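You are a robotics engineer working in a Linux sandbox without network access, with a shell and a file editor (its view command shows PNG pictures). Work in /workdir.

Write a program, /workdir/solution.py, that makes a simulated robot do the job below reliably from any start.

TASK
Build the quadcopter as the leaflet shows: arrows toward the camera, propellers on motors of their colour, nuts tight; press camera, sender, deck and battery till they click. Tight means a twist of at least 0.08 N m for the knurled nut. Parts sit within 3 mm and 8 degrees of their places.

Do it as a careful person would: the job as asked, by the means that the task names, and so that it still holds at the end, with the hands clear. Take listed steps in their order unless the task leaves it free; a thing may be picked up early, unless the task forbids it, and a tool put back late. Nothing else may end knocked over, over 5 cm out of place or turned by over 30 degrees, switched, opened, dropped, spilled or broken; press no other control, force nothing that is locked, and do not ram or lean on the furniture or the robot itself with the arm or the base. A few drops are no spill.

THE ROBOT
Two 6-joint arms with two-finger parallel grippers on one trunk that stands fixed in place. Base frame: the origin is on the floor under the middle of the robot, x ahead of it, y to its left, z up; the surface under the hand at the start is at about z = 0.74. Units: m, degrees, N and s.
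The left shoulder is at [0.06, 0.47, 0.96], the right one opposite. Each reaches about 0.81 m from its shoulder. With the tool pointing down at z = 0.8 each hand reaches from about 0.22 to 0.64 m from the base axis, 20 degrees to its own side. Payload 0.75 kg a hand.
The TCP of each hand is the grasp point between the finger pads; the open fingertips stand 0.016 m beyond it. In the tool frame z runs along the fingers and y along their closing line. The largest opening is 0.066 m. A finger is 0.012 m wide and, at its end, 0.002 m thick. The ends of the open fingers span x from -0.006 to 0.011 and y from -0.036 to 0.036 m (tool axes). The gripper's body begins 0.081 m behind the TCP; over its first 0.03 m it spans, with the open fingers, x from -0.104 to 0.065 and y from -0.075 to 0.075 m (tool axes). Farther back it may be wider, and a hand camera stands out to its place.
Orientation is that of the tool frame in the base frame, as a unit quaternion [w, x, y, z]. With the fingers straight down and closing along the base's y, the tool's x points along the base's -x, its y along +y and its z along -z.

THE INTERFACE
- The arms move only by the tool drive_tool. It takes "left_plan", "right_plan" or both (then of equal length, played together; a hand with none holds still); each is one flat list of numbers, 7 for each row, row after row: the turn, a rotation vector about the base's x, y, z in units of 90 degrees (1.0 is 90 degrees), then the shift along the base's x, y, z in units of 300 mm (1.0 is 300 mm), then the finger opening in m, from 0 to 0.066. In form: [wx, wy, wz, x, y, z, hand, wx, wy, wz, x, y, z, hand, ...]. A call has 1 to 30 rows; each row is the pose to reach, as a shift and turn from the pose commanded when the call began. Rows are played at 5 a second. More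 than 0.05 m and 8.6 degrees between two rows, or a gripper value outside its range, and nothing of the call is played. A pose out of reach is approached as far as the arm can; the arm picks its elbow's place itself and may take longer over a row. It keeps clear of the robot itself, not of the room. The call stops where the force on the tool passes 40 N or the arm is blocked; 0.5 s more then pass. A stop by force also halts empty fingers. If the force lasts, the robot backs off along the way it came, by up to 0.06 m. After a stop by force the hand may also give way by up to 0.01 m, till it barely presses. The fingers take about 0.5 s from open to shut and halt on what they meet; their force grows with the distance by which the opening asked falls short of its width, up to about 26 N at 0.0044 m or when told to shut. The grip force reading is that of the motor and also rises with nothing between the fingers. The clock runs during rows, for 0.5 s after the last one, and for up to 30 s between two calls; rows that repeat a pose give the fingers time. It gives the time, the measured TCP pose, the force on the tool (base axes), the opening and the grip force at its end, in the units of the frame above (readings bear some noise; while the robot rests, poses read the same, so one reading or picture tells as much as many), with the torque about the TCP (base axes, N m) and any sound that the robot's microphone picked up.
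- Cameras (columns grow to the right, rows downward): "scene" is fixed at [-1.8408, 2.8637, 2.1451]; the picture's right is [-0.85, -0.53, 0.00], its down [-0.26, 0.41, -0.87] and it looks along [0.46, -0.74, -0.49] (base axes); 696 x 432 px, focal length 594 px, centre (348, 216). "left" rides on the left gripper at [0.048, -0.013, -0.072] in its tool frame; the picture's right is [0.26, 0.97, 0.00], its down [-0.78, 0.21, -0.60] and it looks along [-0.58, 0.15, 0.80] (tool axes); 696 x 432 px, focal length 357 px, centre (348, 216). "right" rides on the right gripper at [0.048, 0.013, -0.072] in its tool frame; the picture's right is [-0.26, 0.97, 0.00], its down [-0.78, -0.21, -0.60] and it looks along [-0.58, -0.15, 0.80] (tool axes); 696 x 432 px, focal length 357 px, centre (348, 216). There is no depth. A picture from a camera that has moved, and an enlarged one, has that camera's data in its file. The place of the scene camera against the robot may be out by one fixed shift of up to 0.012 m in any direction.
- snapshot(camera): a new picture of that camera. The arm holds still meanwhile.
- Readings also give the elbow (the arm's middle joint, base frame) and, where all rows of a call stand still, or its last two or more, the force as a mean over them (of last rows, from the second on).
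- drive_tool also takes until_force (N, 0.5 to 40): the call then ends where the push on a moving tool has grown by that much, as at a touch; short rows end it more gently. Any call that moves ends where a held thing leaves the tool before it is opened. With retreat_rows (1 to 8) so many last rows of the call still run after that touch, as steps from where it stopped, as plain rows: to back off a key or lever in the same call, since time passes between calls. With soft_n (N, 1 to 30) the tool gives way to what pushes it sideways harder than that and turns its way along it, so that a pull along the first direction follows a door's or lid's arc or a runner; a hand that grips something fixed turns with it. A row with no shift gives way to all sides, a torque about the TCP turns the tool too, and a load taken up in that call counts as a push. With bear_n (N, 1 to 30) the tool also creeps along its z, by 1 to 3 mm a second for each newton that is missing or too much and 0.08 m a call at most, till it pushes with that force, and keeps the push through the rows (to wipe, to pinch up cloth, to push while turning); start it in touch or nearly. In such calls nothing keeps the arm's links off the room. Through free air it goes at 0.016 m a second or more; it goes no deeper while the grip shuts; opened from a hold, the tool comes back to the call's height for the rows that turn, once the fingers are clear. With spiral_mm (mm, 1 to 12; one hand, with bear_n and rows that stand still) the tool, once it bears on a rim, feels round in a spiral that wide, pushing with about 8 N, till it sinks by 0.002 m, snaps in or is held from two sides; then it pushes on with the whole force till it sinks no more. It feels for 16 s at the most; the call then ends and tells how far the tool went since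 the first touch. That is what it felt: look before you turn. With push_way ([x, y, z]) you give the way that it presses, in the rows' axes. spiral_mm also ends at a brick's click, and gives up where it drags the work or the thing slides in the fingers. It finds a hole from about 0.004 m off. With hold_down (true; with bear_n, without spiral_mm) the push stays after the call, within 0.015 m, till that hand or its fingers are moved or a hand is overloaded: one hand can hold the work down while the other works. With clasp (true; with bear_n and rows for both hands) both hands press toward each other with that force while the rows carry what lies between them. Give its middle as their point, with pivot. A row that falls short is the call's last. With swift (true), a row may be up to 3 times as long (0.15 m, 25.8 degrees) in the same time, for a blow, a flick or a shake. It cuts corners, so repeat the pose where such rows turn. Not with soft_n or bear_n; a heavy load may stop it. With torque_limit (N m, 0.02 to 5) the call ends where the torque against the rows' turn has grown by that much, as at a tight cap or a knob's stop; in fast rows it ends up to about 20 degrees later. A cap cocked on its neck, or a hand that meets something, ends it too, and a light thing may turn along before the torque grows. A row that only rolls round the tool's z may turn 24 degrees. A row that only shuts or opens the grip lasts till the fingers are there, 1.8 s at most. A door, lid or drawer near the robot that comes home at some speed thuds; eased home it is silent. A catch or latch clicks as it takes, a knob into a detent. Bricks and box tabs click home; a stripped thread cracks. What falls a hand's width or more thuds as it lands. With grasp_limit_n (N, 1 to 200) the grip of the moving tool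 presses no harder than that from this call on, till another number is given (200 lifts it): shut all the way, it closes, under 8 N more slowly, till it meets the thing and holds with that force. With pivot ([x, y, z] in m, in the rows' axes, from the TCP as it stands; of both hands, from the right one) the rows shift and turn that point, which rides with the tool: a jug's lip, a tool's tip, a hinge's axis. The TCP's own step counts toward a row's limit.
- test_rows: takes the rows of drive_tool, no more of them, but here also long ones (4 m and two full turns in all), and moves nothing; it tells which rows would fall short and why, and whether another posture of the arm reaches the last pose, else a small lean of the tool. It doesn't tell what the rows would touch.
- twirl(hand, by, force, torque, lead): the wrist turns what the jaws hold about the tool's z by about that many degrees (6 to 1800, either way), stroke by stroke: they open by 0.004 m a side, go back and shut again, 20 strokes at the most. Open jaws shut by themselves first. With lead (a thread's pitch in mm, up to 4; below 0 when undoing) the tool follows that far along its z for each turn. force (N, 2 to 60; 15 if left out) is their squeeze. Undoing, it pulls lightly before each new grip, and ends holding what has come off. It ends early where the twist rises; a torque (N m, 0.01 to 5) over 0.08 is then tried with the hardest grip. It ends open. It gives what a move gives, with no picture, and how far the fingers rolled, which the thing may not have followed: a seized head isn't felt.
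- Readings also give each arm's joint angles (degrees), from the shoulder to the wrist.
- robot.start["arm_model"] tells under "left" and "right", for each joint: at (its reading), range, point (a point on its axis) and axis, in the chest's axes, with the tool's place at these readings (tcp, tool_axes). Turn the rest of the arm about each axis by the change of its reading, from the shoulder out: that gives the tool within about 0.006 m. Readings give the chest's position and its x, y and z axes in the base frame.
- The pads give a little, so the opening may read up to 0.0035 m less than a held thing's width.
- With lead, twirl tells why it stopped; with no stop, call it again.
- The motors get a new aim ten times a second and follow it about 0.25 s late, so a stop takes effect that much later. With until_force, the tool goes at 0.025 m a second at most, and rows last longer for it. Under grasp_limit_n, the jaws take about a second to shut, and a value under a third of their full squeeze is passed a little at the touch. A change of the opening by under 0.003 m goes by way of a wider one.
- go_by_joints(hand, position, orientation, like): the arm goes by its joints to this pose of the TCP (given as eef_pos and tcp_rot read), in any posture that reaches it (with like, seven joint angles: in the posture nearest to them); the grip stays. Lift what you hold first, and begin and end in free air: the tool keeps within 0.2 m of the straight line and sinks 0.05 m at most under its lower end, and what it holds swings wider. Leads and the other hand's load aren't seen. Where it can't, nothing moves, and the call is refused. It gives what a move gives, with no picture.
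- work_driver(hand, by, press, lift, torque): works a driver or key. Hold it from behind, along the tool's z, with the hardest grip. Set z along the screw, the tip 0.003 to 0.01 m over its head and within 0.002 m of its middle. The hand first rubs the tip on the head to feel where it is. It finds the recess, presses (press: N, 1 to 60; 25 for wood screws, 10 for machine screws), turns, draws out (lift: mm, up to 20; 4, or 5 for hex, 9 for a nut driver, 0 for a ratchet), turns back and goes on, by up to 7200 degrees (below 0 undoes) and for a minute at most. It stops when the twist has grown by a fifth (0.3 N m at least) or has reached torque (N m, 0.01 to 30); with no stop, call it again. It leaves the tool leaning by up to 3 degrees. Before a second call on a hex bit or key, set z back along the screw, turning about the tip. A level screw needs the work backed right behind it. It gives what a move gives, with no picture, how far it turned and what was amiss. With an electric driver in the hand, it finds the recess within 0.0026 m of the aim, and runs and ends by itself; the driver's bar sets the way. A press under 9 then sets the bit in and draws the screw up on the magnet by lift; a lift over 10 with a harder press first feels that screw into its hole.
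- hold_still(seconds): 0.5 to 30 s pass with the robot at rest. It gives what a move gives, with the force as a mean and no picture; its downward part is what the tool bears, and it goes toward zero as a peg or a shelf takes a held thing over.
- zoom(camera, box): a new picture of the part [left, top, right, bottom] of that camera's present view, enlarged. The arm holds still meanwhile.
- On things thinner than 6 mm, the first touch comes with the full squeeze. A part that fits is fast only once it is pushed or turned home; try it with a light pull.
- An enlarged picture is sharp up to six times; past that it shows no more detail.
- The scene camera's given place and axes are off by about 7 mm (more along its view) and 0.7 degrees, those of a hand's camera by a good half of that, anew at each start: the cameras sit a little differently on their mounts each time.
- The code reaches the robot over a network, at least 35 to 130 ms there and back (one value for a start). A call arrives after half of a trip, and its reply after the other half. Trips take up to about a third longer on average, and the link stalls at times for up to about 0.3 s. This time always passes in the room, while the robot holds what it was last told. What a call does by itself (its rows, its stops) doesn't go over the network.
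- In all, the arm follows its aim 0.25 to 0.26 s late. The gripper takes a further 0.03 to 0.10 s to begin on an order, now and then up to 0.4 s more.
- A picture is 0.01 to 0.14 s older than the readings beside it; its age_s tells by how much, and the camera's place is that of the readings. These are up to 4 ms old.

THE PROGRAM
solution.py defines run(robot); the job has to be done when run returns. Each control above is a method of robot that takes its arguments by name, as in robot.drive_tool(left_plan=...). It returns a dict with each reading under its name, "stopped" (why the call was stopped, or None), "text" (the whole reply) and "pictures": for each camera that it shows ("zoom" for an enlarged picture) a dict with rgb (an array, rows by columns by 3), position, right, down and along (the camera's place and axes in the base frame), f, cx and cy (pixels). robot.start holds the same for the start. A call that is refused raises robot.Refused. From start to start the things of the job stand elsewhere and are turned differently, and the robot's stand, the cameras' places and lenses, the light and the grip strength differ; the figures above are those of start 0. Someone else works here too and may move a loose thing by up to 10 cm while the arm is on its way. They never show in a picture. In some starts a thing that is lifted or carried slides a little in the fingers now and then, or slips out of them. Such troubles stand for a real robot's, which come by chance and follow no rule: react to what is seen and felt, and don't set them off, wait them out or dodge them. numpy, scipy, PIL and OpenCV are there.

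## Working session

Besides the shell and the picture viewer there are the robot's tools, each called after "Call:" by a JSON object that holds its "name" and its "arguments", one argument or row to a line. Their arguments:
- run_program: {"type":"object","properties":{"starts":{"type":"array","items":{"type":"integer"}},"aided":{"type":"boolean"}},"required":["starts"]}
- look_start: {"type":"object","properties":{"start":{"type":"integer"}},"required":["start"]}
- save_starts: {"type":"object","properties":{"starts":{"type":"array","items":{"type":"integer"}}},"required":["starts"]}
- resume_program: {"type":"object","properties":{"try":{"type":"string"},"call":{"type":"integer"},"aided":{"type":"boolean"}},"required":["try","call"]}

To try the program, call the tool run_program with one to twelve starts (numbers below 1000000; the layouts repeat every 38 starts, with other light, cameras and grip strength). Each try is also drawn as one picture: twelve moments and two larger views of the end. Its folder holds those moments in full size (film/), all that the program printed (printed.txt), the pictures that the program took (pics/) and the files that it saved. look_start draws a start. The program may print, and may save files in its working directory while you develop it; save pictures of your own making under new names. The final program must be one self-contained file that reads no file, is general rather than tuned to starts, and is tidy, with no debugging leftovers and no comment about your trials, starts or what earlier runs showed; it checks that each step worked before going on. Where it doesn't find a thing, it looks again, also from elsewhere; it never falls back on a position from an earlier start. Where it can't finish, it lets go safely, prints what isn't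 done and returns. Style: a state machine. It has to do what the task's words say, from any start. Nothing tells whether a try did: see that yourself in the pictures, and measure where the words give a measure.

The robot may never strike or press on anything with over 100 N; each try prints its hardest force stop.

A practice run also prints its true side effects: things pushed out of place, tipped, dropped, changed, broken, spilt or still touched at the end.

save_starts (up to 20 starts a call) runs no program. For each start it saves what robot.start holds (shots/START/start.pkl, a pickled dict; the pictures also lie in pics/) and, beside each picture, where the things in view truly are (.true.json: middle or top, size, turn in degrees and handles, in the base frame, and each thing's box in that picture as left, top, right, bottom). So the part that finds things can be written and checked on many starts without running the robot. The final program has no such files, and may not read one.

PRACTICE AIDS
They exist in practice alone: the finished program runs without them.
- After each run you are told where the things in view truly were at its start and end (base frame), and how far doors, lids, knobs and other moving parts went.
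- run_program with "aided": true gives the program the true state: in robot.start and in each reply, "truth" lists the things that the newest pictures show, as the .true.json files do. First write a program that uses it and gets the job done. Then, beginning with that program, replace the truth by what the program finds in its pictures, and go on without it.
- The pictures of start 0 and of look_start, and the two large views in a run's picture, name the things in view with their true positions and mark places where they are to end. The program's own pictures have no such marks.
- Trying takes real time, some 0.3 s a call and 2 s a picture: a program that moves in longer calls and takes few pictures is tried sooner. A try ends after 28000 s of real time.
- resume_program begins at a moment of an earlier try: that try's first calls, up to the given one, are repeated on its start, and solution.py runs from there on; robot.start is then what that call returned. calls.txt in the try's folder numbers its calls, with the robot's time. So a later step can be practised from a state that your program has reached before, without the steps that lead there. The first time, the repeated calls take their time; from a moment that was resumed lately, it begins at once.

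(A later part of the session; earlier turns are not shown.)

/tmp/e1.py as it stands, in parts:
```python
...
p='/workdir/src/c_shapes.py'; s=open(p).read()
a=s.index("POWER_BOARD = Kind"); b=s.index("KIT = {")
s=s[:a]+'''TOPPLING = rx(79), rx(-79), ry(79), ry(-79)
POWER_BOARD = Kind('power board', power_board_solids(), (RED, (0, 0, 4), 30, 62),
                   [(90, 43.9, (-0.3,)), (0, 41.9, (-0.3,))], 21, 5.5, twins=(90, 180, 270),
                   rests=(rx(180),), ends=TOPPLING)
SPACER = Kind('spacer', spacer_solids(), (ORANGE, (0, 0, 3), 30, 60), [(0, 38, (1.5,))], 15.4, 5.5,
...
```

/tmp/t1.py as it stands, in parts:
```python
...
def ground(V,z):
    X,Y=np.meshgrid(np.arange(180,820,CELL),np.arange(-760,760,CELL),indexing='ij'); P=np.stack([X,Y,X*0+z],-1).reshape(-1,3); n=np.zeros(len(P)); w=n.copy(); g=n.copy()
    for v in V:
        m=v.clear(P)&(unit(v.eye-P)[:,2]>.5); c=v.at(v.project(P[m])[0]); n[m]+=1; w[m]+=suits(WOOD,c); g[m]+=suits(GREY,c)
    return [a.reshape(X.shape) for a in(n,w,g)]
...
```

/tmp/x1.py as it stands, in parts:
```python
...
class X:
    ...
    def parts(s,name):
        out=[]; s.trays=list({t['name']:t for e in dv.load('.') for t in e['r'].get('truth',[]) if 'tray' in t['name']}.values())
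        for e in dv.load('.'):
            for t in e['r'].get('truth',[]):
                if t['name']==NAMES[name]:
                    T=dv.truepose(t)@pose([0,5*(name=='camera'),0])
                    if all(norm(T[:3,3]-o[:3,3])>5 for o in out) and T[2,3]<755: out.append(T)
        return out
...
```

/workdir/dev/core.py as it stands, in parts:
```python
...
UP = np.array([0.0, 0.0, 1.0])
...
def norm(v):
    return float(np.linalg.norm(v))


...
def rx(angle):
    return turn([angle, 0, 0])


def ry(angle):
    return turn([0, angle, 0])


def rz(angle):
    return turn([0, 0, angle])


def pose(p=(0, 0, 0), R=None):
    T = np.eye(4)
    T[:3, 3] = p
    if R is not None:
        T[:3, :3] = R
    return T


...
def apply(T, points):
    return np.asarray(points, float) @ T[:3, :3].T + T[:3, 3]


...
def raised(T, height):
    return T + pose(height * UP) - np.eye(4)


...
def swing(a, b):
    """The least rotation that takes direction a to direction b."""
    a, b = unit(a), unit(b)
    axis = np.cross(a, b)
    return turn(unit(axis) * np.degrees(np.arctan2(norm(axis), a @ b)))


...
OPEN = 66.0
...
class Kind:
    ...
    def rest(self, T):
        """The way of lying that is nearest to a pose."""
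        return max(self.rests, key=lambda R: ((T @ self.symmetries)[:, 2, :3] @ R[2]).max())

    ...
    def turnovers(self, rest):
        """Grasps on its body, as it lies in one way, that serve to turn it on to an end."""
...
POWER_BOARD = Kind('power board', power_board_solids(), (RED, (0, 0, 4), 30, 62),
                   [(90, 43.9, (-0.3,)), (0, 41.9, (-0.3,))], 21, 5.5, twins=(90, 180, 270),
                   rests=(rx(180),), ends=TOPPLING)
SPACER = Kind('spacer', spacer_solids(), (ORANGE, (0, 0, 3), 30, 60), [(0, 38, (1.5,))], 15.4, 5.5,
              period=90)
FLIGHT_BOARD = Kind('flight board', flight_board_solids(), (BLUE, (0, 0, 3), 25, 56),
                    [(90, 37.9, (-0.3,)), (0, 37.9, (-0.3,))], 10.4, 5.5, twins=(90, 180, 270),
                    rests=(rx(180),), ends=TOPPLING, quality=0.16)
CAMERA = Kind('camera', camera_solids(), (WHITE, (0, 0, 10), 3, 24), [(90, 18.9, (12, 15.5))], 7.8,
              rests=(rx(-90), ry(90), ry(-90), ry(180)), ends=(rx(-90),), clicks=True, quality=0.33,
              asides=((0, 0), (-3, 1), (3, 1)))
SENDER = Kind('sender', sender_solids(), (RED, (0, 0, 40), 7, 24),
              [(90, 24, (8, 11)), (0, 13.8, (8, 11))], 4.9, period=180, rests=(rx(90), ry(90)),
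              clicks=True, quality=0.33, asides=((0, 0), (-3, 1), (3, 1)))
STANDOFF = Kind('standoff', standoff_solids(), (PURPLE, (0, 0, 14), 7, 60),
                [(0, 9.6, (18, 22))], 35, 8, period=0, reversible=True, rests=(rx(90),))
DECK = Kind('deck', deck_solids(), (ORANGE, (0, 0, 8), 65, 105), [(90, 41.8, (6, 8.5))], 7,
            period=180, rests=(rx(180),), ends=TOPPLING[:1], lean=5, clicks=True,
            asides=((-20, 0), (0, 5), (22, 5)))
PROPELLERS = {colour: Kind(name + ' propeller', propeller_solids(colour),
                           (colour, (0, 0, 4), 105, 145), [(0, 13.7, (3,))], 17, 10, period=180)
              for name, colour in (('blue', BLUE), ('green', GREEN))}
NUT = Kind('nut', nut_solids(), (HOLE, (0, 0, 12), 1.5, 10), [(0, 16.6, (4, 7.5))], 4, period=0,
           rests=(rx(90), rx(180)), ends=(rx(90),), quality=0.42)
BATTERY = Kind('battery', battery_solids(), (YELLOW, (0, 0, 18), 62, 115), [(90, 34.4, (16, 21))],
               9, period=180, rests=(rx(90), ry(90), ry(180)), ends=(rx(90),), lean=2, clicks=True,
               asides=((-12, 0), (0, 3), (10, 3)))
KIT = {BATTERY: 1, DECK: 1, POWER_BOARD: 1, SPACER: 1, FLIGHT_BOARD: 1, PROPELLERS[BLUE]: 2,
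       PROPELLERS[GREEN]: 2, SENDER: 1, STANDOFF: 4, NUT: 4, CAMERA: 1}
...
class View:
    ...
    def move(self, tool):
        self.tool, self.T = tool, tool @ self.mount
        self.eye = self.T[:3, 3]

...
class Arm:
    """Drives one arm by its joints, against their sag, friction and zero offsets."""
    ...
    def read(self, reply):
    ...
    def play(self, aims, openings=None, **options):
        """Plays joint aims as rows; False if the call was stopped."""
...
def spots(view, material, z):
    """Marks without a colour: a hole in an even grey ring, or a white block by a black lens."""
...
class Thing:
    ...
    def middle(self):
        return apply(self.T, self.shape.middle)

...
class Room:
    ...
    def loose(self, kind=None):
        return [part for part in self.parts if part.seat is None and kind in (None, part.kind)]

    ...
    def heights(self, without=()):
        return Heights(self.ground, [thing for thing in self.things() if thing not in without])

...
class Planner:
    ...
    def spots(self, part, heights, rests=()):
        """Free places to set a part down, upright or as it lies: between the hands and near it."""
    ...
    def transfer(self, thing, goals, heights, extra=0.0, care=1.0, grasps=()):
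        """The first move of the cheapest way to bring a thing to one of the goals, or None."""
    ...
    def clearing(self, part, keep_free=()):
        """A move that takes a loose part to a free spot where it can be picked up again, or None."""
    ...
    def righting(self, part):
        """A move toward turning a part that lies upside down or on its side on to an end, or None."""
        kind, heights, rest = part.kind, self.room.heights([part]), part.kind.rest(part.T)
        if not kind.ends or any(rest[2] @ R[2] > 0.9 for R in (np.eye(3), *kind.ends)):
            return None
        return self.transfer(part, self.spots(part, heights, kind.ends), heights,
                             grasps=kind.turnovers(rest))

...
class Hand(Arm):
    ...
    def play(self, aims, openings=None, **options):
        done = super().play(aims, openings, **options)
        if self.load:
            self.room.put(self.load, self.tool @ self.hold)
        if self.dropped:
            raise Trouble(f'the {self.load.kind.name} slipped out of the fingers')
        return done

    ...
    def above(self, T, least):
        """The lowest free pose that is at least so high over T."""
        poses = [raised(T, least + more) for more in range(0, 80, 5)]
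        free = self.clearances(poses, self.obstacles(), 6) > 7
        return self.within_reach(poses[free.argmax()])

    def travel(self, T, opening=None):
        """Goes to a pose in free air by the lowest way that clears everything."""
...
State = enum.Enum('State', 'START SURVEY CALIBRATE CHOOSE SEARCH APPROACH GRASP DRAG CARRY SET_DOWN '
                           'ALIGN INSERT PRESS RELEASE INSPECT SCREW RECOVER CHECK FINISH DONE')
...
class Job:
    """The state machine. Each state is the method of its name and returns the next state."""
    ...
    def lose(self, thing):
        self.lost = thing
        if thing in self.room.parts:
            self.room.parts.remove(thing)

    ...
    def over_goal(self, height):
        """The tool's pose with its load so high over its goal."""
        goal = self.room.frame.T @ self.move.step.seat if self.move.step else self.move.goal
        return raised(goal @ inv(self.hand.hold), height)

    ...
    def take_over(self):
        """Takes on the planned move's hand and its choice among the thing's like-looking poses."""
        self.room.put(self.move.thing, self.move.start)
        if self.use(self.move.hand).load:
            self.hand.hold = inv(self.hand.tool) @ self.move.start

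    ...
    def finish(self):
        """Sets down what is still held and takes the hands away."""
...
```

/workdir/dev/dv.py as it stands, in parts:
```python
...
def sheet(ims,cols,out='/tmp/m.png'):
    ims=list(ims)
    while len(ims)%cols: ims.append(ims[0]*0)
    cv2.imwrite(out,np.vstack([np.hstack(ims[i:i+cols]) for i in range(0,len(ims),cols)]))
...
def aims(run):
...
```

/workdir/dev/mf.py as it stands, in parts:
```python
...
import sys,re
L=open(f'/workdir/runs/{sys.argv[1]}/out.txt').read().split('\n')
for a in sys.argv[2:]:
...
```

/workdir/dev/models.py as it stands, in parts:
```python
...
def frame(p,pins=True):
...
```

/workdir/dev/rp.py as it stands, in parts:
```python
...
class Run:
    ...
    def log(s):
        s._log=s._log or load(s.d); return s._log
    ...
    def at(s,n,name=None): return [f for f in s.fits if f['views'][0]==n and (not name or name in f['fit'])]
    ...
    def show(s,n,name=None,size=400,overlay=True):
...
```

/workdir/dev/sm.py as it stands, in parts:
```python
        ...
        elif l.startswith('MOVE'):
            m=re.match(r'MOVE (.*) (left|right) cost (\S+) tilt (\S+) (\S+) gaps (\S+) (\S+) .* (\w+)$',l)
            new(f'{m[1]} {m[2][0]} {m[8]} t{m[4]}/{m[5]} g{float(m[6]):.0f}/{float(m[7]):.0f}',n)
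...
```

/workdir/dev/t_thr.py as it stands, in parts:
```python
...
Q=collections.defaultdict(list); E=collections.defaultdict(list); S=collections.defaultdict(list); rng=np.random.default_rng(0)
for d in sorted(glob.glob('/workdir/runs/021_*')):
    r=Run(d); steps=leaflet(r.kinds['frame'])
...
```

```bash
cd /workdir/dev; cat > build.py <<'E'
import glob,sys,os
src='\n\n'.join(open(f).read() for f in sorted(glob.glob('/workdir/src/*.py')))
open('/workdir/dev/core.py','w').write(src)
if len(sys.argv)>1:
    extra='' if sys.argv[1]=='final' else ''.join('\n\n'+(open(a).read() if a.endswith('.py') else a) for a in sys.argv[1:])
    open('/workdir/solution.py','w').write(src+extra)
E
cat > harness.py <<'E'
# MODES={start:('flip',[names])|('drop',n)|('bias',mm)}
import os
def PATCH(job,robot):
    start=int(os.getcwd().split('start')[-1]); mode,arg=MODES.get(start,(None,None)); rng=np.random.default_rng(start); room,P=job.room,job.planner; K={k.name:k for k in KIT}
    def states(st):
        while st not in(State.CHOOSE,State.FINISH):
            try: st=getattr(job,st.name.lower())()
            except (Trouble,robot.Refused) as t: print(f'{st.name}: {t}'); st=State.RECOVER if st is not State.RECOVER else State.CHOOSE
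            if st is State.SURVEY and room.trays: break
    def do(m): job.move=m; job.views=[]; job.take_over(); states(State.CARRY if job.hand.load else State.APPROACH)
    def find(part,fallback=None):
        if fallback is not None: part.T=fallback
        job.lose(part); before=list(room.parts); n=robot._n
        pickle.dump(dict(n=n,kind=part.kind.name,T=part.T,ground=room.ground[::4,::4],bare=room.bare[::4,::4],F=room.frame.T,trays=[t.T for t in room.trays],parts=[(t.kind.name,t.T,t.seat) for t in room.parts]),open(f'lost{n:04d}.pkl','wb'))
        states(State.SEARCH); job.lost=None
        new=[p for p in room.parts if p not in before and p.kind is part.kind]
        print('FOUND',part.kind.name,[(p.middle.round().tolist(),p.T[2,:3].round(1).tolist()) for p in new],'expected',None if fallback is None else fallback[2,:3].round(1).tolist())
        if fallback is not None and (not new or part.kind.rest(new[0].T) is not part.kind.rest(fallback) or norm(new[0].middle-part.middle)>40):
            room.parts[:]=before+[part]; return part
        return new[0] if new else None
    def flip():
        states(State.START)
        seq={'nut':[rx(90),rx(180)],'camera':[rx(-90),[ry(90),ry(180)][start%2]],'battery':[rx(90),[ry(90),ry(180)][start%2]],'deck':[rx(101)],'power board':[rx(101)],'flight board':[rx(101)],'standoff':[rx(90)],'sender':[ry(90)]}
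        for name in arg:
            kind=K[name]; part=min(room.loose(kind),key=lambda p:p.T[0,3]); ends=kind.ends
            for target in seq[name]:
                for _ in range(4):
                    kind.ends=[target]+([target@rz(a) for a in(90,180,270)] if 'board' in name else []); h=room.heights([part]); goals=P.spots(part,h,kind.ends)
                    m=P.transfer(part,goals,h,grasps=kind.turnovers(kind.rest(part.T))); kind.ends=ends
                    if not m: print('NO TUMBLE',name); break
                    job.lost=None; do(m); arrived=norm(part.T-m.goal)<12
                    if not arrived and job.lost: part=find(part) or part
                    if arrived and m.index<len(goals):
                        T=part.T
                        if -0.5<m.goal[2,2]<-0.1:
                            T=m.goal; c=apply(T,kind.shape.corners); foot=c[c[:,2].argmin()]; T=pose(foot,swing(T[:3,2],-UP))@pose(-foot)@T; T=raised(T,foot[2]-apply(T,kind.shape.corners)[:,2].min())
                        part=find(part,T); break
            print('RIGHTING',name)
            for _ in range(6):
                if kind.rest(part.T)[2,2]>0.9: break
                h=room.heights([part]); m=P.righting(part) or P.transfer(part,P.spots(part,h,[np.eye(3)]),h)
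                if not m: print('NO RIGHTING',name); break
                job.lost=None; do(m)
                if job.lost: part=find(part)
                if not part: break
            print('END',name,part and part.T[2,:3].round(1).tolist())
        job.finish()
    def drop():
        states(State.START); kinds=[NUT,NUT,NUT,CAMERA,FLIGHT_BOARD,POWER_BOARD,DECK,BATTERY,SPACER,PROPELLERS[BLUE],PROPELLERS[GREEN],SENDER,STANDOFF,STANDOFF]; used=[]
        def carry():
            hand=job.hand; print(f'#{robot._n} carry 0s'); robot.tag='carry'; play=Arm.play
            def play2(s,aims,openings=None,**kw):
                k=int(rng.integers(1,len(aims))); return play(s,aims[:k+3],[0]*k+[OPEN]*3,**kw)
            goal=hand.above(job.over_goal(0),24); Arm.play=play2
            try: hand.travel(goal)
            except Trouble: pass
            Arm.play=play; hand.load=None; hand.stopped=''; return State.CHOOSE
        job.carry=carry
        for i in rng.permutation(len(kinds))[:arg]:
            kind=kinds[i]; steps=[s for s in job.steps if s.kind is kind]; parts=[p for p in room.loose(kind) if p not in used]
            if not parts: continue
            part=parts[0]; m=P.transfer(part,np.array([room.frame.T@s.seat for s in steps]),room.heights([part])) or P.clearing(part)
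            if m: do(m); used.append(find(part))
        job.finish()
    if mode=='bias':
        mf=Job.misfit; bias={}
        def misfit(s,*a):
            m=mf(s,*a); return m+bias.setdefault(s.move.step,np.r_[0,0,0,arg*rz(rng.uniform(0,360))[:,0]])
        Job.misfit=misfit
    elif mode: job.run=dict(flip=flip,drop=drop)[mode]
E
python build.py dbg.py harness.py "MODES={0:('flip',['flight board','nut','battery']),1:('flip',['power board','camera','battery']),2:('flip',['deck','camera','standoff']),5:('flip',['nut','deck','flight board']),8:('flip',['nut','power board','sender']),9:('drop',14),11:('drop',14),12:('drop',14),13:('drop',14),15:('drop',14),25:('drop',14),37:('drop',14)}"; python -c "import ast;ast.parse(open('/workdir/solution.py').read())"
```

```text
(no output)
```

Call:
{"name": "run_program", "arguments": {
  "starts": [0,1,2,5,8,9,11,12,13,15],
  "aided": true
}}

```text
start 0: the program ran to its end; ended at 522 s after 392 calls; force stops 0; side effects: none; picture: runs/022_start0/film.png
truly, at the start (base frame, m): quadcopter frame middle [0.445, 0.056, 0.763], turned 76.0 degrees; orange stack spacer middle [0.43, 0.265, 0.753], turned -90.0 degrees; blue flight board middle [0.5, 0.265, 0.754], turned -90.0 degrees; purple standoff middle [0.499, 0.497, 0.754], turned -113.0 degrees; purple standoff middle [0.611, 0.346, 0.754], turned -101.0 degrees; blue propeller middle [0.371, -0.297, 0.756], turned -87.0 degrees; green propeller middle [0.503, -0.304, 0.756], turned -98.0 degrees; blue propeller middle [0.569, -0.308, 0.756], turned -89.0 degrees; green propeller middle [0.437, -0.301, 0.756], turned -100.0 degrees; white flight camera middle [0.413, 0.443, 0.754], turned 51.0 degrees; silver video sender middle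 [0.453, 0.479, 0.762], turned 118.0 degrees; top deck middle [0.51, 0.41, 0.757], turned -90.0 degrees; yellow flight battery middle [0.52, 0.335, 0.759], turned -90.0 degrees; knurled nut middle [0.587, -0.17, 0.75], turned -161.0 degrees; knurled nut middle [0.417, -0.168, 0.75], turned 177.0 degrees; knurled nut middle [0.353, -0.096, 0.746], turned 162.0 degrees
truly, at the end (base frame, m): quadcopter frame middle [0.445, 0.056, 0.763], turned 76.0 degrees; blue propeller middle [0.371, -0.297, 0.756], turned -87.0 degrees; green propeller middle [0.503, -0.304, 0.756], turned -98.0 degrees; blue propeller middle [0.569, -0.308, 0.756], turned -89.0 degrees; green propeller middle [0.437, -0.301, 0.756], turned -100.0 degrees; top deck middle [0.509, 0.41, 0.757], turned -90.0 degrees; yellow flight battery middle [0.293, -0.211, 0.755], turned 0.0 degrees; knurled nut middle [0.417, -0.168, 0.75], turned 177.0 degrees; grey electronics tray middle [0.453, 0.336, 0.747], turned -90.0 degrees; grey propeller tray middle [0.471, -0.278, 0.749], turned -93.0 degrees; yellow duster middle [0.641, -0.544, 0.757], its own corners [[0.704, -0.486, 0.744], [0.755, -0.56, 0.753], [0.523, -0.554, 0.741], [0.655, -0.481, 0.754]], 32% lying open
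left 19 716s cpu 70

start 1: the program ran to its end; ended at 583 s after 414 calls; force stops 0; side effects: none; picture: runs/022_start1/film.png
truly, at the start (base frame, m): quadcopter frame middle [0.378, -0.119, 0.763], turned -95.0 degrees; red power board middle [0.36, 0.115, 0.754], turned 0.0 degrees; orange stack spacer middle [0.43, 0.115, 0.753], turned -90.0 degrees; blue flight board middle [0.5, 0.115, 0.754], turned -90.0 degrees; purple standoff middle [0.279, 0.207, 0.754], turned 54.0 degrees; purple standoff middle [0.425, 0.064, 0.758], turned 77.0 degrees; purple standoff middle [0.316, 0.111, 0.758], turned -157.0 degrees; blue propeller middle [0.374, -0.451, 0.756], turned -77.0 degrees; green propeller middle [0.505, -0.436, 0.756], turned -88.0 degrees; blue propeller middle [0.57, -0.428, 0.756], turned -79.0 degrees; green propeller middle [0.439, -0.443, 0.756], turned -90.0 degrees; silver video sender middle [0.413, 0.328, 0.762], turned 4.0 degrees; top deck middle [0.564, -0.013, 0.746], turned -51.0 degrees; yellow flight battery middle [0.496, 0.185, 0.759], turned -61.0 degrees; knurled nut middle [0.501, -0.272, 0.746], turned 170.0 degrees; knurled nut middle [0.488, -0.337, 0.75], turned 83.0 degrees
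truly, at the end (base frame, m): quadcopter frame middle [0.378, -0.119, 0.763], turned -95.0 degrees; red power board middle [0.361, 0.281, 0.752], turned -28.0 degrees; orange stack spacer middle [0.429, 0.115, 0.753], turned -90.0 degrees; blue flight board middle [0.499, 0.115, 0.754], turned -90.0 degrees; purple standoff middle [0.279, 0.207, 0.754], turned 54.0 degrees; purple standoff middle [0.424, 0.064, 0.758], turned 77.0 degrees; purple standoff middle [0.316, 0.106, 0.758], turned -164.0 degrees; blue propeller middle [0.374, -0.451, 0.756], turned -77.0 degrees; green propeller middle [0.505, -0.436, 0.756], turned -88.0 degrees; blue propeller middle [0.57, -0.428, 0.756], turned -79.0 degrees; green propeller middle [0.439, -0.443, 0.756], turned -90.0 degrees; white flight camera middle [0.415, 0.253, 0.757], turned 151.0 degrees; silver video sender middle [0.413, 0.328, 0.762], turned 4.0 degrees; top deck middle [0.564, -0.013, 0.746], turned -51.0 degrees; yellow flight battery middle [0.529, -0.11, 0.755], turned 0.0 degrees; grey propeller tray middle [0.469, -0.415, 0.749], turned -83.0 degrees
left 19 775s cpu 82

start 2: the program ran to its end; ended at 504 s after 355 calls; force stops 0; side effects: none; picture: runs/022_start2/film.png
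truly, at the start (base frame, m): quadcopter frame middle [0.478, -0.093, 0.763], turned -90.0 degrees; red power board middle [0.353, 0.14, 0.754], turned -3.0 degrees; orange stack spacer middle [0.423, 0.137, 0.753], turned -93.0 degrees; blue flight board middle [0.493, 0.133, 0.754], turned -93.0 degrees; purple standoff middle [0.382, 0.087, 0.758], turned 64.0 degrees; purple standoff middle [0.394, 0.322, 0.758], turned 30.0 degrees; purple standoff middle [0.322, 0.26, 0.758], turned 135.0 degrees; blue propeller middle [0.355, -0.463, 0.756], turned -84.0 degrees; green propeller middle [0.487, -0.464, 0.756], turned -95.0 degrees; blue propeller middle [0.553, -0.464, 0.756], turned -86.0 degrees; green propeller middle [0.421, -0.463, 0.756], turned -97.0 degrees; top deck middle [0.51, 0.278, 0.757], turned -93.0 degrees; yellow flight battery middle [0.566, 0.151, 0.759], turned -179.0 degrees; knurled nut middle [0.627, -0.407, 0.746], turned 86.0 degrees; knurled nut middle [0.61, 0.011, 0.746], turned -45.0 degrees; grey electronics tray middle [0.451, 0.205, 0.747], turned -93.0 degrees
truly, at the end (base frame, m): 
left 19 649s cpu 64

start 5: the program ran to its end; ended at 614 s after 390 calls; force stops 0; side effects: none; picture: runs/022_start5/film.png
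truly, at the start (base frame, m): quadcopter frame middle [0.522, -0.008, 0.763], turned 180.0 degrees; red power board middle [0.36, 0.265, 0.754], turned 0.0 degrees; orange stack spacer middle [0.43, 0.265, 0.753], turned -90.0 degrees; blue flight board middle [0.5, 0.265, 0.754], turned -90.0 degrees; purple standoff middle [0.521, 0.386, 0.758], turned 84.0 degrees; purple standoff middle [0.32, 0.454, 0.758], turned -87.0 degrees; purple standoff middle [0.596, 0.233, 0.758], turned -146.0 degrees; blue propeller middle [0.383, -0.283, 0.756], turned -83.0 degrees; green propeller middle [0.515, -0.281, 0.756], turned -94.0 degrees; blue propeller middle [0.581, -0.281, 0.756], turned -85.0 degrees; green propeller middle [0.449, -0.282, 0.756], turned -96.0 degrees; white flight camera middle [0.349, -0.088, 0.75], turned 60.0 degrees; silver video sender middle [0.392, -0.042, 0.762], turned -139.0 degrees; top deck middle [0.394, 0.494, 0.746], turned -84.0 degrees; yellow flight battery middle [0.333, 0.162, 0.755], turned 100.0 degrees; knurled nut middle [0.398, 0.141, 0.746], turned 88.0 degrees
truly, at the end (base frame, m): quadcopter frame middle [0.522, -0.008, 0.763], turned 180.0 degrees; orange stack spacer middle [0.431, 0.264, 0.753], turned -90.0 degrees; blue flight board middle [0.3, -0.057, 0.749], turned 61.0 degrees; blue propeller middle [0.382, -0.283, 0.756], turned -83.0 degrees; green propeller middle [0.514, -0.282, 0.756], turned -94.0 degrees; blue propeller middle [0.58, -0.282, 0.756], turned -88.0 degrees; green propeller middle [0.448, -0.283, 0.756], turned -96.0 degrees; white flight camera middle [0.349, -0.088, 0.75], turned 60.0 degrees; silver video sender middle [0.392, -0.042, 0.762], turned -139.0 degrees; top deck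 middle [0.334, -0.013, 0.746], turned 150.0 degrees; yellow flight battery middle [0.333, 0.162, 0.755], turned 100.0 degrees; knurled nut middle [0.405, -0.235, 0.75], turned -22.0 degrees; grey electronics tray middle [0.456, 0.334, 0.747], turned -90.0 degrees; grey propeller tray middle [0.481, -0.258, 0.749], turned -89.0 degrees; yellow duster middle [0.641, -0.544, 0.757], its own corners [[0.705, -0.486, 0.744], [0.755, -0.559, 0.753], [0.523, -0.554, 0.741], [0.655, -0.481, 0.754]], 32% lying open
left 19 773s cpu 82

start 8: the program ran to its end; ended at 632 s after 404 calls; force stops 0; side effects: none; picture: runs/022_start8/film.png
truly, at the start (base frame, m): quadcopter frame middle [0.516, -0.129, 0.763], turned 99.0 degrees; red power board middle [0.372, 0.116, 0.754], turned 2.0 degrees; orange stack spacer middle [0.442, 0.118, 0.753], turned -88.0 degrees; blue flight board middle [0.512, 0.12, 0.754], turned -88.0 degrees; purple standoff middle [0.277, 0.223, 0.754], turned 155.0 degrees; purple standoff middle [0.361, 0.297, 0.758], turned 30.0 degrees; purple standoff middle [0.313, -0.019, 0.754], turned -134.0 degrees; blue propeller middle [0.383, -0.426, 0.756], turned -82.0 degrees; green propeller middle [0.515, -0.422, 0.756], turned -93.0 degrees; blue propeller middle [0.581, -0.42, 0.756], turned -84.0 degrees; green propeller middle [0.449, -0.424, 0.756], turned -95.0 degrees; top deck middle [0.518, 0.265, 0.757], turned -88.0 degrees; yellow flight battery middle [0.564, 0.191, 0.759], turned 7.0 degrees; knurled nut middle [0.409, 0.01, 0.746], turned -62.0 degrees; knurled nut middle [0.609, -0.301, 0.75], turned 154.0 degrees; knurled nut middle [0.481, -0.334, 0.75], turned -38.0 degrees
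truly, at the end (base frame, m): quadcopter frame middle [0.516, -0.129, 0.763], turned 99.0 degrees; red power board middle [0.296, -0.063, 0.743], turned 149.0 degrees; orange stack spacer middle [0.444, 0.117, 0.753], turned -89.0 degrees; blue flight board middle [0.515, 0.119, 0.754], turned -88.0 degrees; blue propeller middle [0.383, -0.426, 0.756], turned -82.0 degrees; green propeller middle [0.515, -0.422, 0.756], turned -93.0 degrees; blue propeller middle [0.581, -0.42, 0.756], turned -84.0 degrees; green propeller middle [0.449, -0.424, 0.756], turned -95.0 degrees; silver video sender middle [0.394, -0.206, 0.752], turned 121.0 degrees; top deck middle [0.52, 0.265, 0.757], turned -89.0 degrees; yellow flight battery middle [0.568, 0.19, 0.759], turned 7.0 degrees; grey propeller tray middle [0.481, -0.398, 0.749], turned -88.0 degrees; grey electronics tray middle [0.468, 0.188, 0.747], turned -89.0 degrees; teal junior t-shirt middle [0.666, 0.45, 0.778], its own corners (two of the hem, then the upper outer ends) [[0.659, 0.426, 0.773], [0.691, 0.448, 0.746], [0.607, 0.473, 0.745], [0.761, 0.51, 0.745]], the middle of its top edge [0.681, 0.519, 0.746], 17% lying open; white laundry tub middle [0.66, 0.46, 0.775], turned 0.0 degrees
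left 19 806s cpu 100

start 9: the program ran to its end; ended at 457 s after 316 calls; force stops 0; side effects: none; picture: runs/022_start9/film.png
truly, at the start (base frame, m): quadcopter frame middle [0.46, -0.064, 0.763], turned -139.0 degrees; red power board middle [0.41, 0.165, 0.754], turned 0.0 degrees; orange stack spacer middle [0.48, 0.165, 0.753], turned -90.0 degrees; blue flight board middle [0.55, 0.165, 0.754], turned -90.0 degrees; purple standoff middle [0.439, 0.423, 0.754], turned -56.0 degrees; purple standoff middle [0.589, 0.122, 0.758], turned -149.0 degrees; purple standoff middle [0.621, 0.186, 0.758], turned 80.0 degrees; blue propeller middle [0.406, -0.38, 0.756], turned -84.0 degrees; green propeller middle [0.538, -0.38, 0.756], turned -95.0 degrees; blue propeller middle [0.604, -0.38, 0.756], turned -86.0 degrees; silver video sender middle [0.469, 0.352, 0.766], turned 12.0 degrees; top deck middle [0.56, 0.31, 0.757], turned -90.0 degrees; yellow flight battery middle [0.415, 0.224, 0.759], turned 94.0 degrees; knurled nut middle [0.688, -0.323, 0.746], turned 68.0 degrees; knurled nut middle [0.678, -0.258, 0.746], turned -89.0 degrees; knurled nut middle [0.37, -0.283, 0.75], turned 165.0 degrees
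truly, at the end (base frame, m): quadcopter frame middle [0.46, -0.064, 0.763], turned -139.0 degrees; red power board middle [0.41, 0.165, 0.754], turned 0.0 degrees; orange stack spacer middle [0.479, 0.167, 0.753], turned -90.0 degrees; blue flight board middle [0.55, 0.165, 0.754], turned -90.0 degrees; purple standoff middle [0.436, -0.026, 0.765], turned -167.0 degrees; purple standoff middle [0.496, 0.099, 0.754], turned -83.0 degrees; blue propeller middle [0.436, -0.377, 0.751], turned -96.0 degrees; green propeller middle [0.537, -0.38, 0.756], turned -95.0 degrees; blue propeller middle [0.603, -0.381, 0.756], turned -86.0 degrees; green propeller middle [0.452, -0.232, 0.757], turned -118.0 degrees; top deck middle [0.531, 0.043, 0.746], turned -136.0 degrees; yellow flight battery middle [0.485, -0.035, 0.774], turned 86.0 degrees; knurled nut middle [0.612, -0.241, 0.75], turned 79.0 degrees; knurled nut middle [0.439, -0.201, 0.746], turned -168.0 degrees; knurled nut middle [0.418, -0.471, 0.75], turned -103.0 degrees; grey propeller tray middle [0.503, -0.356, 0.749], turned -90.0 degrees
left 19 610s cpu 56

start 11: the program ran to its end; ended at 460 s after 304 calls; force stops 0; side effects: none; picture: runs/022_start11/film.png
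truly, at the start (base frame, m): quadcopter frame middle [0.432, -0.079, 0.763], turned -58.0 degrees; red power board middle [0.345, 0.164, 0.754], turned -1.0 degrees; orange stack spacer middle [0.415, 0.163, 0.753], turned -91.0 degrees; blue flight board middle [0.485, 0.162, 0.754], turned -91.0 degrees; purple standoff middle [0.59, 0.07, 0.754], turned -54.0 degrees; blue propeller middle [0.375, -0.421, 0.756], turned -82.0 degrees; green propeller middle [0.507, -0.416, 0.756], turned -93.0 degrees; blue propeller middle [0.573, -0.414, 0.756], turned -84.0 degrees; green propeller middle [0.441, -0.418, 0.756], turned -95.0 degrees; white flight camera middle [0.64, 0.19, 0.75], turned 95.0 degrees; silver video sender middle [0.376, 0.421, 0.762], turned -72.0 degrees; top deck middle [0.497, 0.307, 0.757], turned -91.0 degrees; yellow flight battery middle [0.506, 0.232, 0.759], turned -91.0 degrees; knurled nut middle [0.459, -0.274, 0.75], turned 100.0 degrees; grey propeller tray middle [0.473, -0.392, 0.749], turned -88.0 degrees; grey electronics tray middle [0.441, 0.233, 0.747], turned -91.0 degrees
truly, at the end (base frame, m): quadcopter frame middle [0.432, -0.079, 0.763], turned -58.0 degrees; red power board middle [0.345, 0.164, 0.754], turned -1.0 degrees; orange stack spacer middle [0.41, -0.028, 0.742], turned 84.0 degrees; blue flight board middle [0.466, -0.013, 0.756], turned -80.0 degrees; purple standoff middle [0.396, -0.084, 0.765], turned -78.0 degrees; blue propeller middle [0.422, -0.285, 0.754], turned -64.0 degrees; green propeller middle [0.433, -0.221, 0.767], turned -66.0 degrees; blue propeller middle [0.572, -0.414, 0.756], turned -84.0 degrees; green propeller middle [0.441, -0.419, 0.756], turned -95.0 degrees; white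 flight camera middle [0.605, 0.147, 0.75], turned 85.0 degrees; silver video sender middle [0.411, 0.316, 0.753], turned 117.0 degrees; top deck middle [0.497, 0.307, 0.757], turned -91.0 degrees; yellow flight battery middle [0.497, 0.228, 0.759], turned -88.0 degrees; knurled nut middle [0.293, -0.243, 0.746], turned -134.0 degrees; knurled nut middle [0.272, -0.099, 0.746], turned -11.0 degrees; grey propeller tray middle [0.473, -0.393, 0.749], turned -88.0 degrees
left 19 598s cpu 55

start 12: the program ran to its end; ended at 491 s after 321 calls; force stops 0; side effects: none; picture: runs/022_start12/film.png
truly, at the start (base frame, m): quadcopter frame middle [0.475, -0.06, 0.763], turned -90.0 degrees; red power board middle [0.36, 0.165, 0.754], turned 0.0 degrees; orange stack spacer middle [0.43, 0.165, 0.753], turned -90.0 degrees; blue flight board middle [0.5, 0.165, 0.754], turned -90.0 degrees; purple standoff middle [0.607, 0.094, 0.754], turned 172.0 degrees; purple standoff middle [0.423, 0.355, 0.758], turned -56.0 degrees; blue propeller middle [0.349, -0.404, 0.756], turned -85.0 degrees; green propeller middle [0.481, -0.406, 0.756], turned -96.0 degrees; blue propeller middle [0.547, -0.406, 0.756], turned -87.0 degrees; green propeller middle [0.415, -0.405, 0.756], turned -98.0 degrees; white flight camera middle [0.539, 0.071, 0.75], turned -147.0 degrees; silver video sender middle [0.349, 0.077, 0.762], turned 2.0 degrees; top deck middle [0.391, 0.433, 0.746], turned -117.0 degrees; yellow flight battery middle [0.562, 0.252, 0.759], turned -52.0 degrees; knurled nut middle [0.637, -0.43, 0.746], turned 59.0 degrees; knurled nut middle [0.535, -0.194, 0.746], turned 26.0 degrees
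truly, at the end (base frame, m): quadcopter frame middle [0.475, -0.06, 0.763], turned -90.0 degrees; orange stack spacer middle [0.278, -0.053, 0.742], turned 81.0 degrees; blue flight board middle [0.494, 0.148, 0.752], turned -92.0 degrees; green propeller middle [0.479, -0.337, 0.748], turned -95.0 degrees; blue propeller middle [0.545, -0.407, 0.756], turned -87.0 degrees; green propeller middle [0.413, -0.405, 0.756], turned -98.0 degrees; top deck middle [0.391, 0.433, 0.746], turned -117.0 degrees; knurled nut middle [0.637, -0.424, 0.746], turned 66.0 degrees; knurled nut middle [0.478, -0.161, 0.746], turned 28.0 degrees; grey propeller tray middle [0.446, -0.381, 0.749], turned -91.0 degrees; grey electronics tray middle [0.455, 0.235, 0.747], turned -90.0 degrees; teal junior t-shirt middle [0.666, 0.5, 0.778], its own corners (two of the hem, then the upper outer ends) [[0.659, 0.476, 0.773], [0.691, 0.498, 0.746], [0.607, 0.523, 0.745], [0.761, 0.56, 0.745]], the middle of its top edge [0.681, 0.569, 0.746], 17% lying open; white laundry tub middle [0.66, 0.51, 0.775], turned 0.0 degrees
left 19 581s cpu 52

start 13: the program ran to its end; ended at 500 s after 316 calls; force stops 0; side effects: none; picture: runs/022_start13/film.png
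truly, at the start (base frame, m): quadcopter frame middle [0.471, -0.048, 0.763], turned -80.0 degrees; red power board middle [0.36, 0.165, 0.754], turned 0.0 degrees; orange stack spacer middle [0.43, 0.165, 0.753], turned -90.0 degrees; blue flight board middle [0.5, 0.165, 0.754], turned -90.0 degrees; purple standoff middle [0.568, 0.297, 0.758], turned 77.0 degrees; purple standoff middle [0.348, 0.116, 0.758], turned -106.0 degrees; purple standoff middle [0.413, 0.413, 0.754], turned -105.0 degrees; purple standoff middle [0.635, 0.214, 0.754], turned 81.0 degrees; blue propeller middle [0.356, -0.38, 0.756], turned -84.0 degrees; green propeller middle [0.488, -0.38, 0.756], turned -95.0 degrees; blue propeller middle [0.554, -0.38, 0.756], turned -86.0 degrees; green propeller middle [0.422, -0.38, 0.756], turned -97.0 degrees; white flight camera middle [0.302, -0.008, 0.75], turned 168.0 degrees; silver video sender middle [0.338, 0.407, 0.762], turned 104.0 degrees; top deck middle [0.386, 0.225, 0.75], turned -95.0 degrees; yellow flight battery middle [0.52, 0.235, 0.759], turned -90.0 degrees
truly, at the end (base frame, m): quadcopter frame middle [0.471, -0.048, 0.763], turned -80.0 degrees; red power board middle [0.36, 0.165, 0.754], turned 0.0 degrees; orange stack spacer middle [0.465, 0.022, 0.742], turned -70.0 degrees; blue flight board middle [0.5, 0.166, 0.754], turned -90.0 degrees; purple standoff middle [0.423, 0.017, 0.745], turned -97.0 degrees; purple standoff middle [0.589, 0.127, 0.758], turned 75.0 degrees; blue propeller middle [0.353, -0.38, 0.756], turned -84.0 degrees; green propeller middle [0.437, -0.163, 0.753], turned -81.0 degrees; blue propeller middle [0.494, -0.111, 0.748], turned -68.0 degrees; green propeller middle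 [0.419, -0.38, 0.756], turned -97.0 degrees; white flight camera middle [0.352, -0.031, 0.75], turned -143.0 degrees; top deck middle [0.386, 0.223, 0.75], turned -95.0 degrees; yellow flight battery middle [0.312, 0.065, 0.755], turned -167.0 degrees; knurled nut middle [0.384, -0.037, 0.748], turned -37.0 degrees; knurled nut middle [0.387, -0.395, 0.75], turned 169.0 degrees; knurled nut middle [0.383, -0.355, 0.75], turned 161.0 degrees
left 19 608s cpu 63

start 15: the program ran to its end; ended at 436 s after 298 calls; force stops 0; side effects: none; picture: runs/022_start15/film.png
truly, at the start (base frame, m): quadcopter frame middle [0.441, -0.031, 0.763], turned -102.0 degrees; red power board middle [0.36, 0.215, 0.754], turned 0.0 degrees; orange stack spacer middle [0.43, 0.215, 0.753], turned -90.0 degrees; blue flight board middle [0.5, 0.215, 0.754], turned -90.0 degrees; purple standoff middle [0.63, 0.247, 0.754], turned -151.0 degrees; purple standoff middle [0.5, 0.141, 0.754], turned -159.0 degrees; purple standoff middle [0.416, 0.308, 0.758], turned 150.0 degrees; purple standoff middle [0.313, 0.398, 0.758], turned -138.0 degrees; blue propeller middle [0.347, -0.347, 0.756], turned -83.0 degrees; green propeller middle [0.479, -0.345, 0.756], turned -94.0 degrees; blue propeller middle [0.545, -0.344, 0.756], turned -85.0 degrees; green propeller middle [0.413, -0.346, 0.756], turned -96.0 degrees; white flight camera middle [0.337, 0.117, 0.75], turned 165.0 degrees; silver video sender middle [0.433, 0.117, 0.762], turned -41.0 degrees; top deck middle [0.51, 0.36, 0.757], turned -90.0 degrees; yellow flight battery middle [0.486, 0.269, 0.759], turned 89.0 degrees
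truly, at the end (base frame, m): quadcopter frame middle [0.441, -0.031, 0.763], turned -102.0 degrees; red power board middle [0.36, 0.215, 0.754], turned 0.0 degrees; orange stack spacer middle [0.455, 0.191, 0.758], turned -91.0 degrees; blue flight board middle [0.497, 0.214, 0.754], turned -87.0 degrees; purple standoff middle [0.618, 0.215, 0.754], turned -154.0 degrees; purple standoff middle [0.458, 0.06, 0.754], turned -163.0 degrees; blue propeller middle [0.344, -0.347, 0.756], turned -83.0 degrees; green propeller middle [0.38, -0.126, 0.744], turned -110.0 degrees; green propeller middle [0.41, -0.347, 0.756], turned -96.0 degrees; white flight camera middle [0.337, 0.117, 0.75], turned 165.0 degrees; silver video sender middle [0.327, -0.003, 0.762], turned -31.0 degrees; top deck middle [0.51, 0.36, 0.757], turned -90.0 degrees; yellow flight battery middle [0.509, 0.172, 0.765], turned 96.0 degrees; knurled nut middle [0.272, -0.107, 0.746], turned -174.0 degrees; knurled nut middle [0.32, -0.223, 0.75], turned 26.0 degrees; knurled nut middle [0.655, -0.342, 0.746], turned -7.0 degrees
left 19 626s cpu 71
```

```bash
cd /workdir/dev; cat > fs.py <<'E'
"""fs.py run: harness summary"""
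import sys,re,glob
for d in sorted(glob.glob('/workdir/runs/'+sys.argv[1]+'_*')):
    o=[]; n=0
    L=open(d+'/out.txt').read()
    if 'RIGHTING' not in L: continue
    for l in L.split('\n'):
        if l[:1]=='#': n=l.split()[0]
        elif l.startswith('MOVE'): m=re.match(r'MOVE (.*) (left|right) cost (\S+) tilt (\S+) (\S+)',l); o.append(f'{m[2][0]}{m[4]}/{m[5]}')
        elif l.startswith('FOUND'): m=re.findall(r'\[([-\d., ]+)\]',l); o.append(f"F{n}({'none' if '[]' in l else m[1].replace(' ','').replace('.0','')})")
        elif l and l[0]!=' ': o.append(re.sub(r'the |where it was| ?\.0','',l[:60])+('\n  ' if l.startswith('END') else ''))
    print(d[-10:],' '.join(o))
E
python fs.py 022 | cut -c1-420 | head -30
```

```text
022_start0 l51/50 INSPECT: flight board is not  F#95(0,-0,-1) RIGHTING flight board l45/56 l42/59 INSPECT: flight board is not  F#127(0,0,1) END flight board [0, 0, 1]
   r45/45 F#157(none) l15/0 l45/45 F#209(-0,0,1) RIGHTING nut l48/42 l47/45 END nut [0, -0, 1]
   l30/60 F#281(none) r45/45 GRASP: fingers did not get round battery r46/45 F#321(-1,-0,-0) RIGHTING battery r45/45 r1/0 l45/45 END battery [0, -0, 1]
  
022_start1 l39/40 INSPECT: power board is not  F#95(-0,-0.1,1) RIGHTING power board l39/62 GRASP: power board is not  F#113(-0,-0.1,1) END power board [-0, -0.1, 1]
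   l0/0 l45/45 l42/48 F#164(-0,-1,-0) l0/0 l33/57 l30/60 F#216(-1,0,-0) RIGHTING camera l45/45 APPROACH: camera is not  F#227(-1,0,-0) l45/45 l44/45 GRASP: fingers did not get round camera l44/45 GRASP: fingers did not get round camera l44/45 GRASP: fingers did not get round camera l44/45 GRASP: fingers did not get round camera END camera [0, -1, 0]
   l45/45 F#315(none) l0/0 r44/45 F#363(0,0,-1) RIGHTING battery r45/45 r36/55 END battery [0, 0, 1]
  
022_start2 l29/49 APPROACH: deck is not  F#76(-0,0,1) l1/0 l0/0 l1/0 RIGHTING deck END deck [-0, 0, 1]
   r36/54 F#165(none) l39/51 l42/48 F#199(-1,0,-0) RIGHTING camera l48/42 l42/48 GRASP: camera is not  F#222(-1,0,-0) l48/42 r44/45 END camera [0, 0, 1]
   l45/45 GRASP: fingers shut to 0 mm on standoff l45/45 APPROACH: standoff is not  F#296(-0,1,0) l0/0 F#325(-0,1,-0) RIGHTING standoff r45/45 END standoff [-0, -0, 1]
  
022_start5 r45/45 F#95(none) r0/0 l45/45 l42/48 F#144(-0,0,1) RIGHTING nut r45/45 r0/0 r45/45 END nut [0, -0, 1]
   l2/0 l1/0 r1/0 r0/0 RIGHTING deck END deck [-0, 0, 1]
   l48/53 INSPECT: flight board is not  F#303(-0,-0,-1) RIGHTING flight board l38/62 APPROACH: flight board is not  F#316(-0,0,-1) l38/62 APPROACH: flight board is not  F#329(-0,0,-1) l38/62 APPROACH: flight board is not  F#342(0,0,-1) l41/59 APPROACH: flight board is not  F#355(0,-0,-1) l38/62 APPROACH: flight board is not  F#368(0,-0,-1) l38/62 APPROACH: flight board is not  F#381(-0,0,-1) END flight board [-0, 0, 
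  
022_start8 r45/45 F#85(none) l0/0 l45/45 F#134(0,-0,1) RIGHTING nut l44/45 r40/50 END nut [-0, -0, 1]
   l39/40 INSPECT: power board is not  F#207(-0,-0,-1) RIGHTING power board l47/53 GRASP: fingers did not get round power board l48/53 GRASP: fingers did not get round power board l48/53 l39/62 INSPECT: power board is not  F#270(0,-0,-1) r39/62 INSPECT: power board is not  F#301(0,0,1) END power board [0, 0, 1]
   r33/57 F#330(-1,0,-0) RIGHTING sender r45/45 APPROACH: sender is not  F#341(-1,-0,-0) r46/45 APPROACH: sender is not  F#352(-1,-0,-0) r45/45 APPROACH: sender is not  F#363(-1,-0,-0) r46/45 APPROACH: sender is not  F#374(-1,-0,-0) r45/45 APPROACH: sender is not  F#385(-1,-0,-0) r46/45 APPROACH: sender is not  F#396(-1,-0,-0) END sender [-1, -0, -0]
  
```

```bash
cd /workdir/dev; cat > multi.py <<'E'
"""multi.py cols size run:start:n[:name][-] ..."""
from rp import *
R={}; ims=[]; size=int(sys.argv[2])
for a in sys.argv[3:]:
    p=a.strip('-').split(':'); d=f'{int(p[0]):03d}_start{p[1]}'; r=R.get(d) or R.setdefault(d,Run(d)); name=p[3] if len(p)>3 else None
    im=r.show(max(k for k in r.V if k<=int(p[2]) and (not name or r.at(k,name))),name,size,a[-1]!='-'); ims.append(im)
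h=max(i.shape[0] for i in ims); sheet([cv2.copyMakeBorder(i,0,h-i.shape[0],0,0,0) for i in ims],int(sys.argv[1]))
E
grep -B4 "did not get round\|shut to" ../runs/022_start{0,1,2,8}/out.txt | grep -v "^--" | cut -d/ -f3- | sed 's/.out.txt//' | grep -B1 GRASP | grep -v GRASP | grep q0 | cut -c1-90 | head; python multi.py 4 380 22:5:315:flight 22:8:340:sender 22:1:226:camera 22:2:75:deck 22:2:221:camera 22:1:112:power 22:2:295:standoff 22:2:289:standoff
```

```text
022_start0-     297 battery q0.34 s96 [ 0.4  0.4  2.3 -1.3  1.8  0.1]
022_start1-     261 camera q0.73 s106 [-0.1  0.1 -0.   0.   0.1 -0.1]
022_start1-     271 camera q0.72 s112 [-0.1  0.1  0.8  0.5 -0.1  0. ]
022_start1-     281 camera q0.68 s106 [ 0.2 -0.3  0.1 -0.2 -0.   0. ]
022_start1-     291 camera q0.73 s114 [ 0.  -0.1 -0.1 -0.1  0.  -0. ]
022_start2-     289 standoff q0.64 s76 [ 0.1  0.2  1.6  0.  -1.4 -0. ]
022_start8-     226 power board q0.52 s142 [ 0.2 -0.1 -0.1 -0.2  0.2  0.8]
022_start8-     243 power board q0.49 s134 [ 0.2 -0.1 -0.1  0.1  0.2  0.6]
```

View /tmp/m.png

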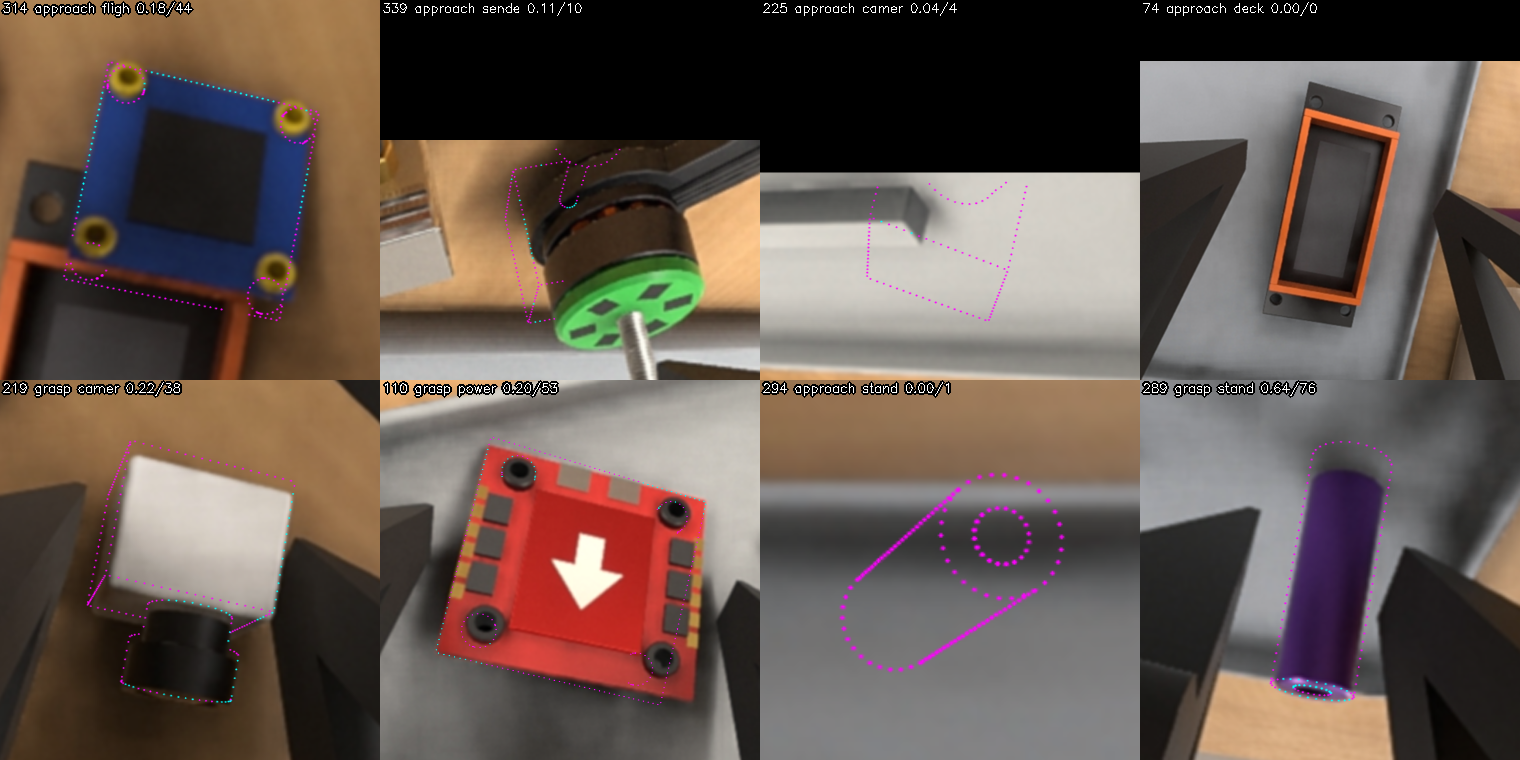

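```bash
cd /workdir/dev; cat > t_a.py <<'E'
from rp import *
np.set_printoptions(precision=1,suppress=True,linewidth=200)
for d,a,b in (('022_start0',293,298),('022_start1',255,262),('022_start8',218,227)):
    r=Run(d); h=r.V[max(k for k in r.V if k<=b)]['hand']
    for e in r.log[a:b]:
        if e['name']=='drive_tool': print(d[-1],e['n'],np.array(e['kw'][h+'_plan'][-4:-1])*300,np.array(e['r'][h+'_eef_pos'])*1000,e['r'][h+'_contact_force'],np.array(e['r'][h+'_joint angles'])[[4,5]])
E
python t_a.py | head -24; python multi.py 3 500 22:0:297 22:1:261 22:8:226
```

```text
0 294 [  5.5   1.6 -10. ] [344.5 -56.4 799.3] [-4.7, -3.5, 1.1] [46.1 81.2]
0 296 [ 2.6 -1.9 11.3] [347.3 -59.4 798.6] [6.7, 5.0, -3.1] [47.6 78.5]
1 256 [  1.3  -0.7 -38.3] [412.4 232.2 782.5] [-2.0, 2.9, 2.8] [-47.3  70.3]
1 258 [  0.2   0.2 -16.3] [417.8 228.9 775.9] [-3.4, 5.1, 19.8] [-47.6  68.9]
1 260 [-5.1  3.6 -4. ] [418.6 229.6 775.8] [0.5, 2.3, 20.3] [-47.7  68.8]
8 219 [ -2.1   2.5 -18.1] [383.2 216.7 767.4] [-2.0, 1.5, 6.7] [-52.4  68.1]
8 220 [-1.7  1.  -1.6] [383.3 216.6 767.3] [0.0, -0.6, 6.7] [-52.4  68.1]
8 221 [-0.5  0.2 -0.9] [383.3 216.6 767.2] [-0.2, 3.4, 11.5] [-52.4  68.1]
8 223 [ 1.2 -2.7  1.3] [384.1 216.1 767.5] [-1.9, 2.8, 9.4] [-52.3  68.8]
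8 224 [-2.6  3.  -3.4] [384.3 215.9 767.4] [0.6, -1.2, 11.2] [-52.6  68.7]
8 225 [-0.8 -0.2 -0.7] [384.3 215.8 767.4] [0.1, 0.1, 12.5] [-52.7  68.7]
```

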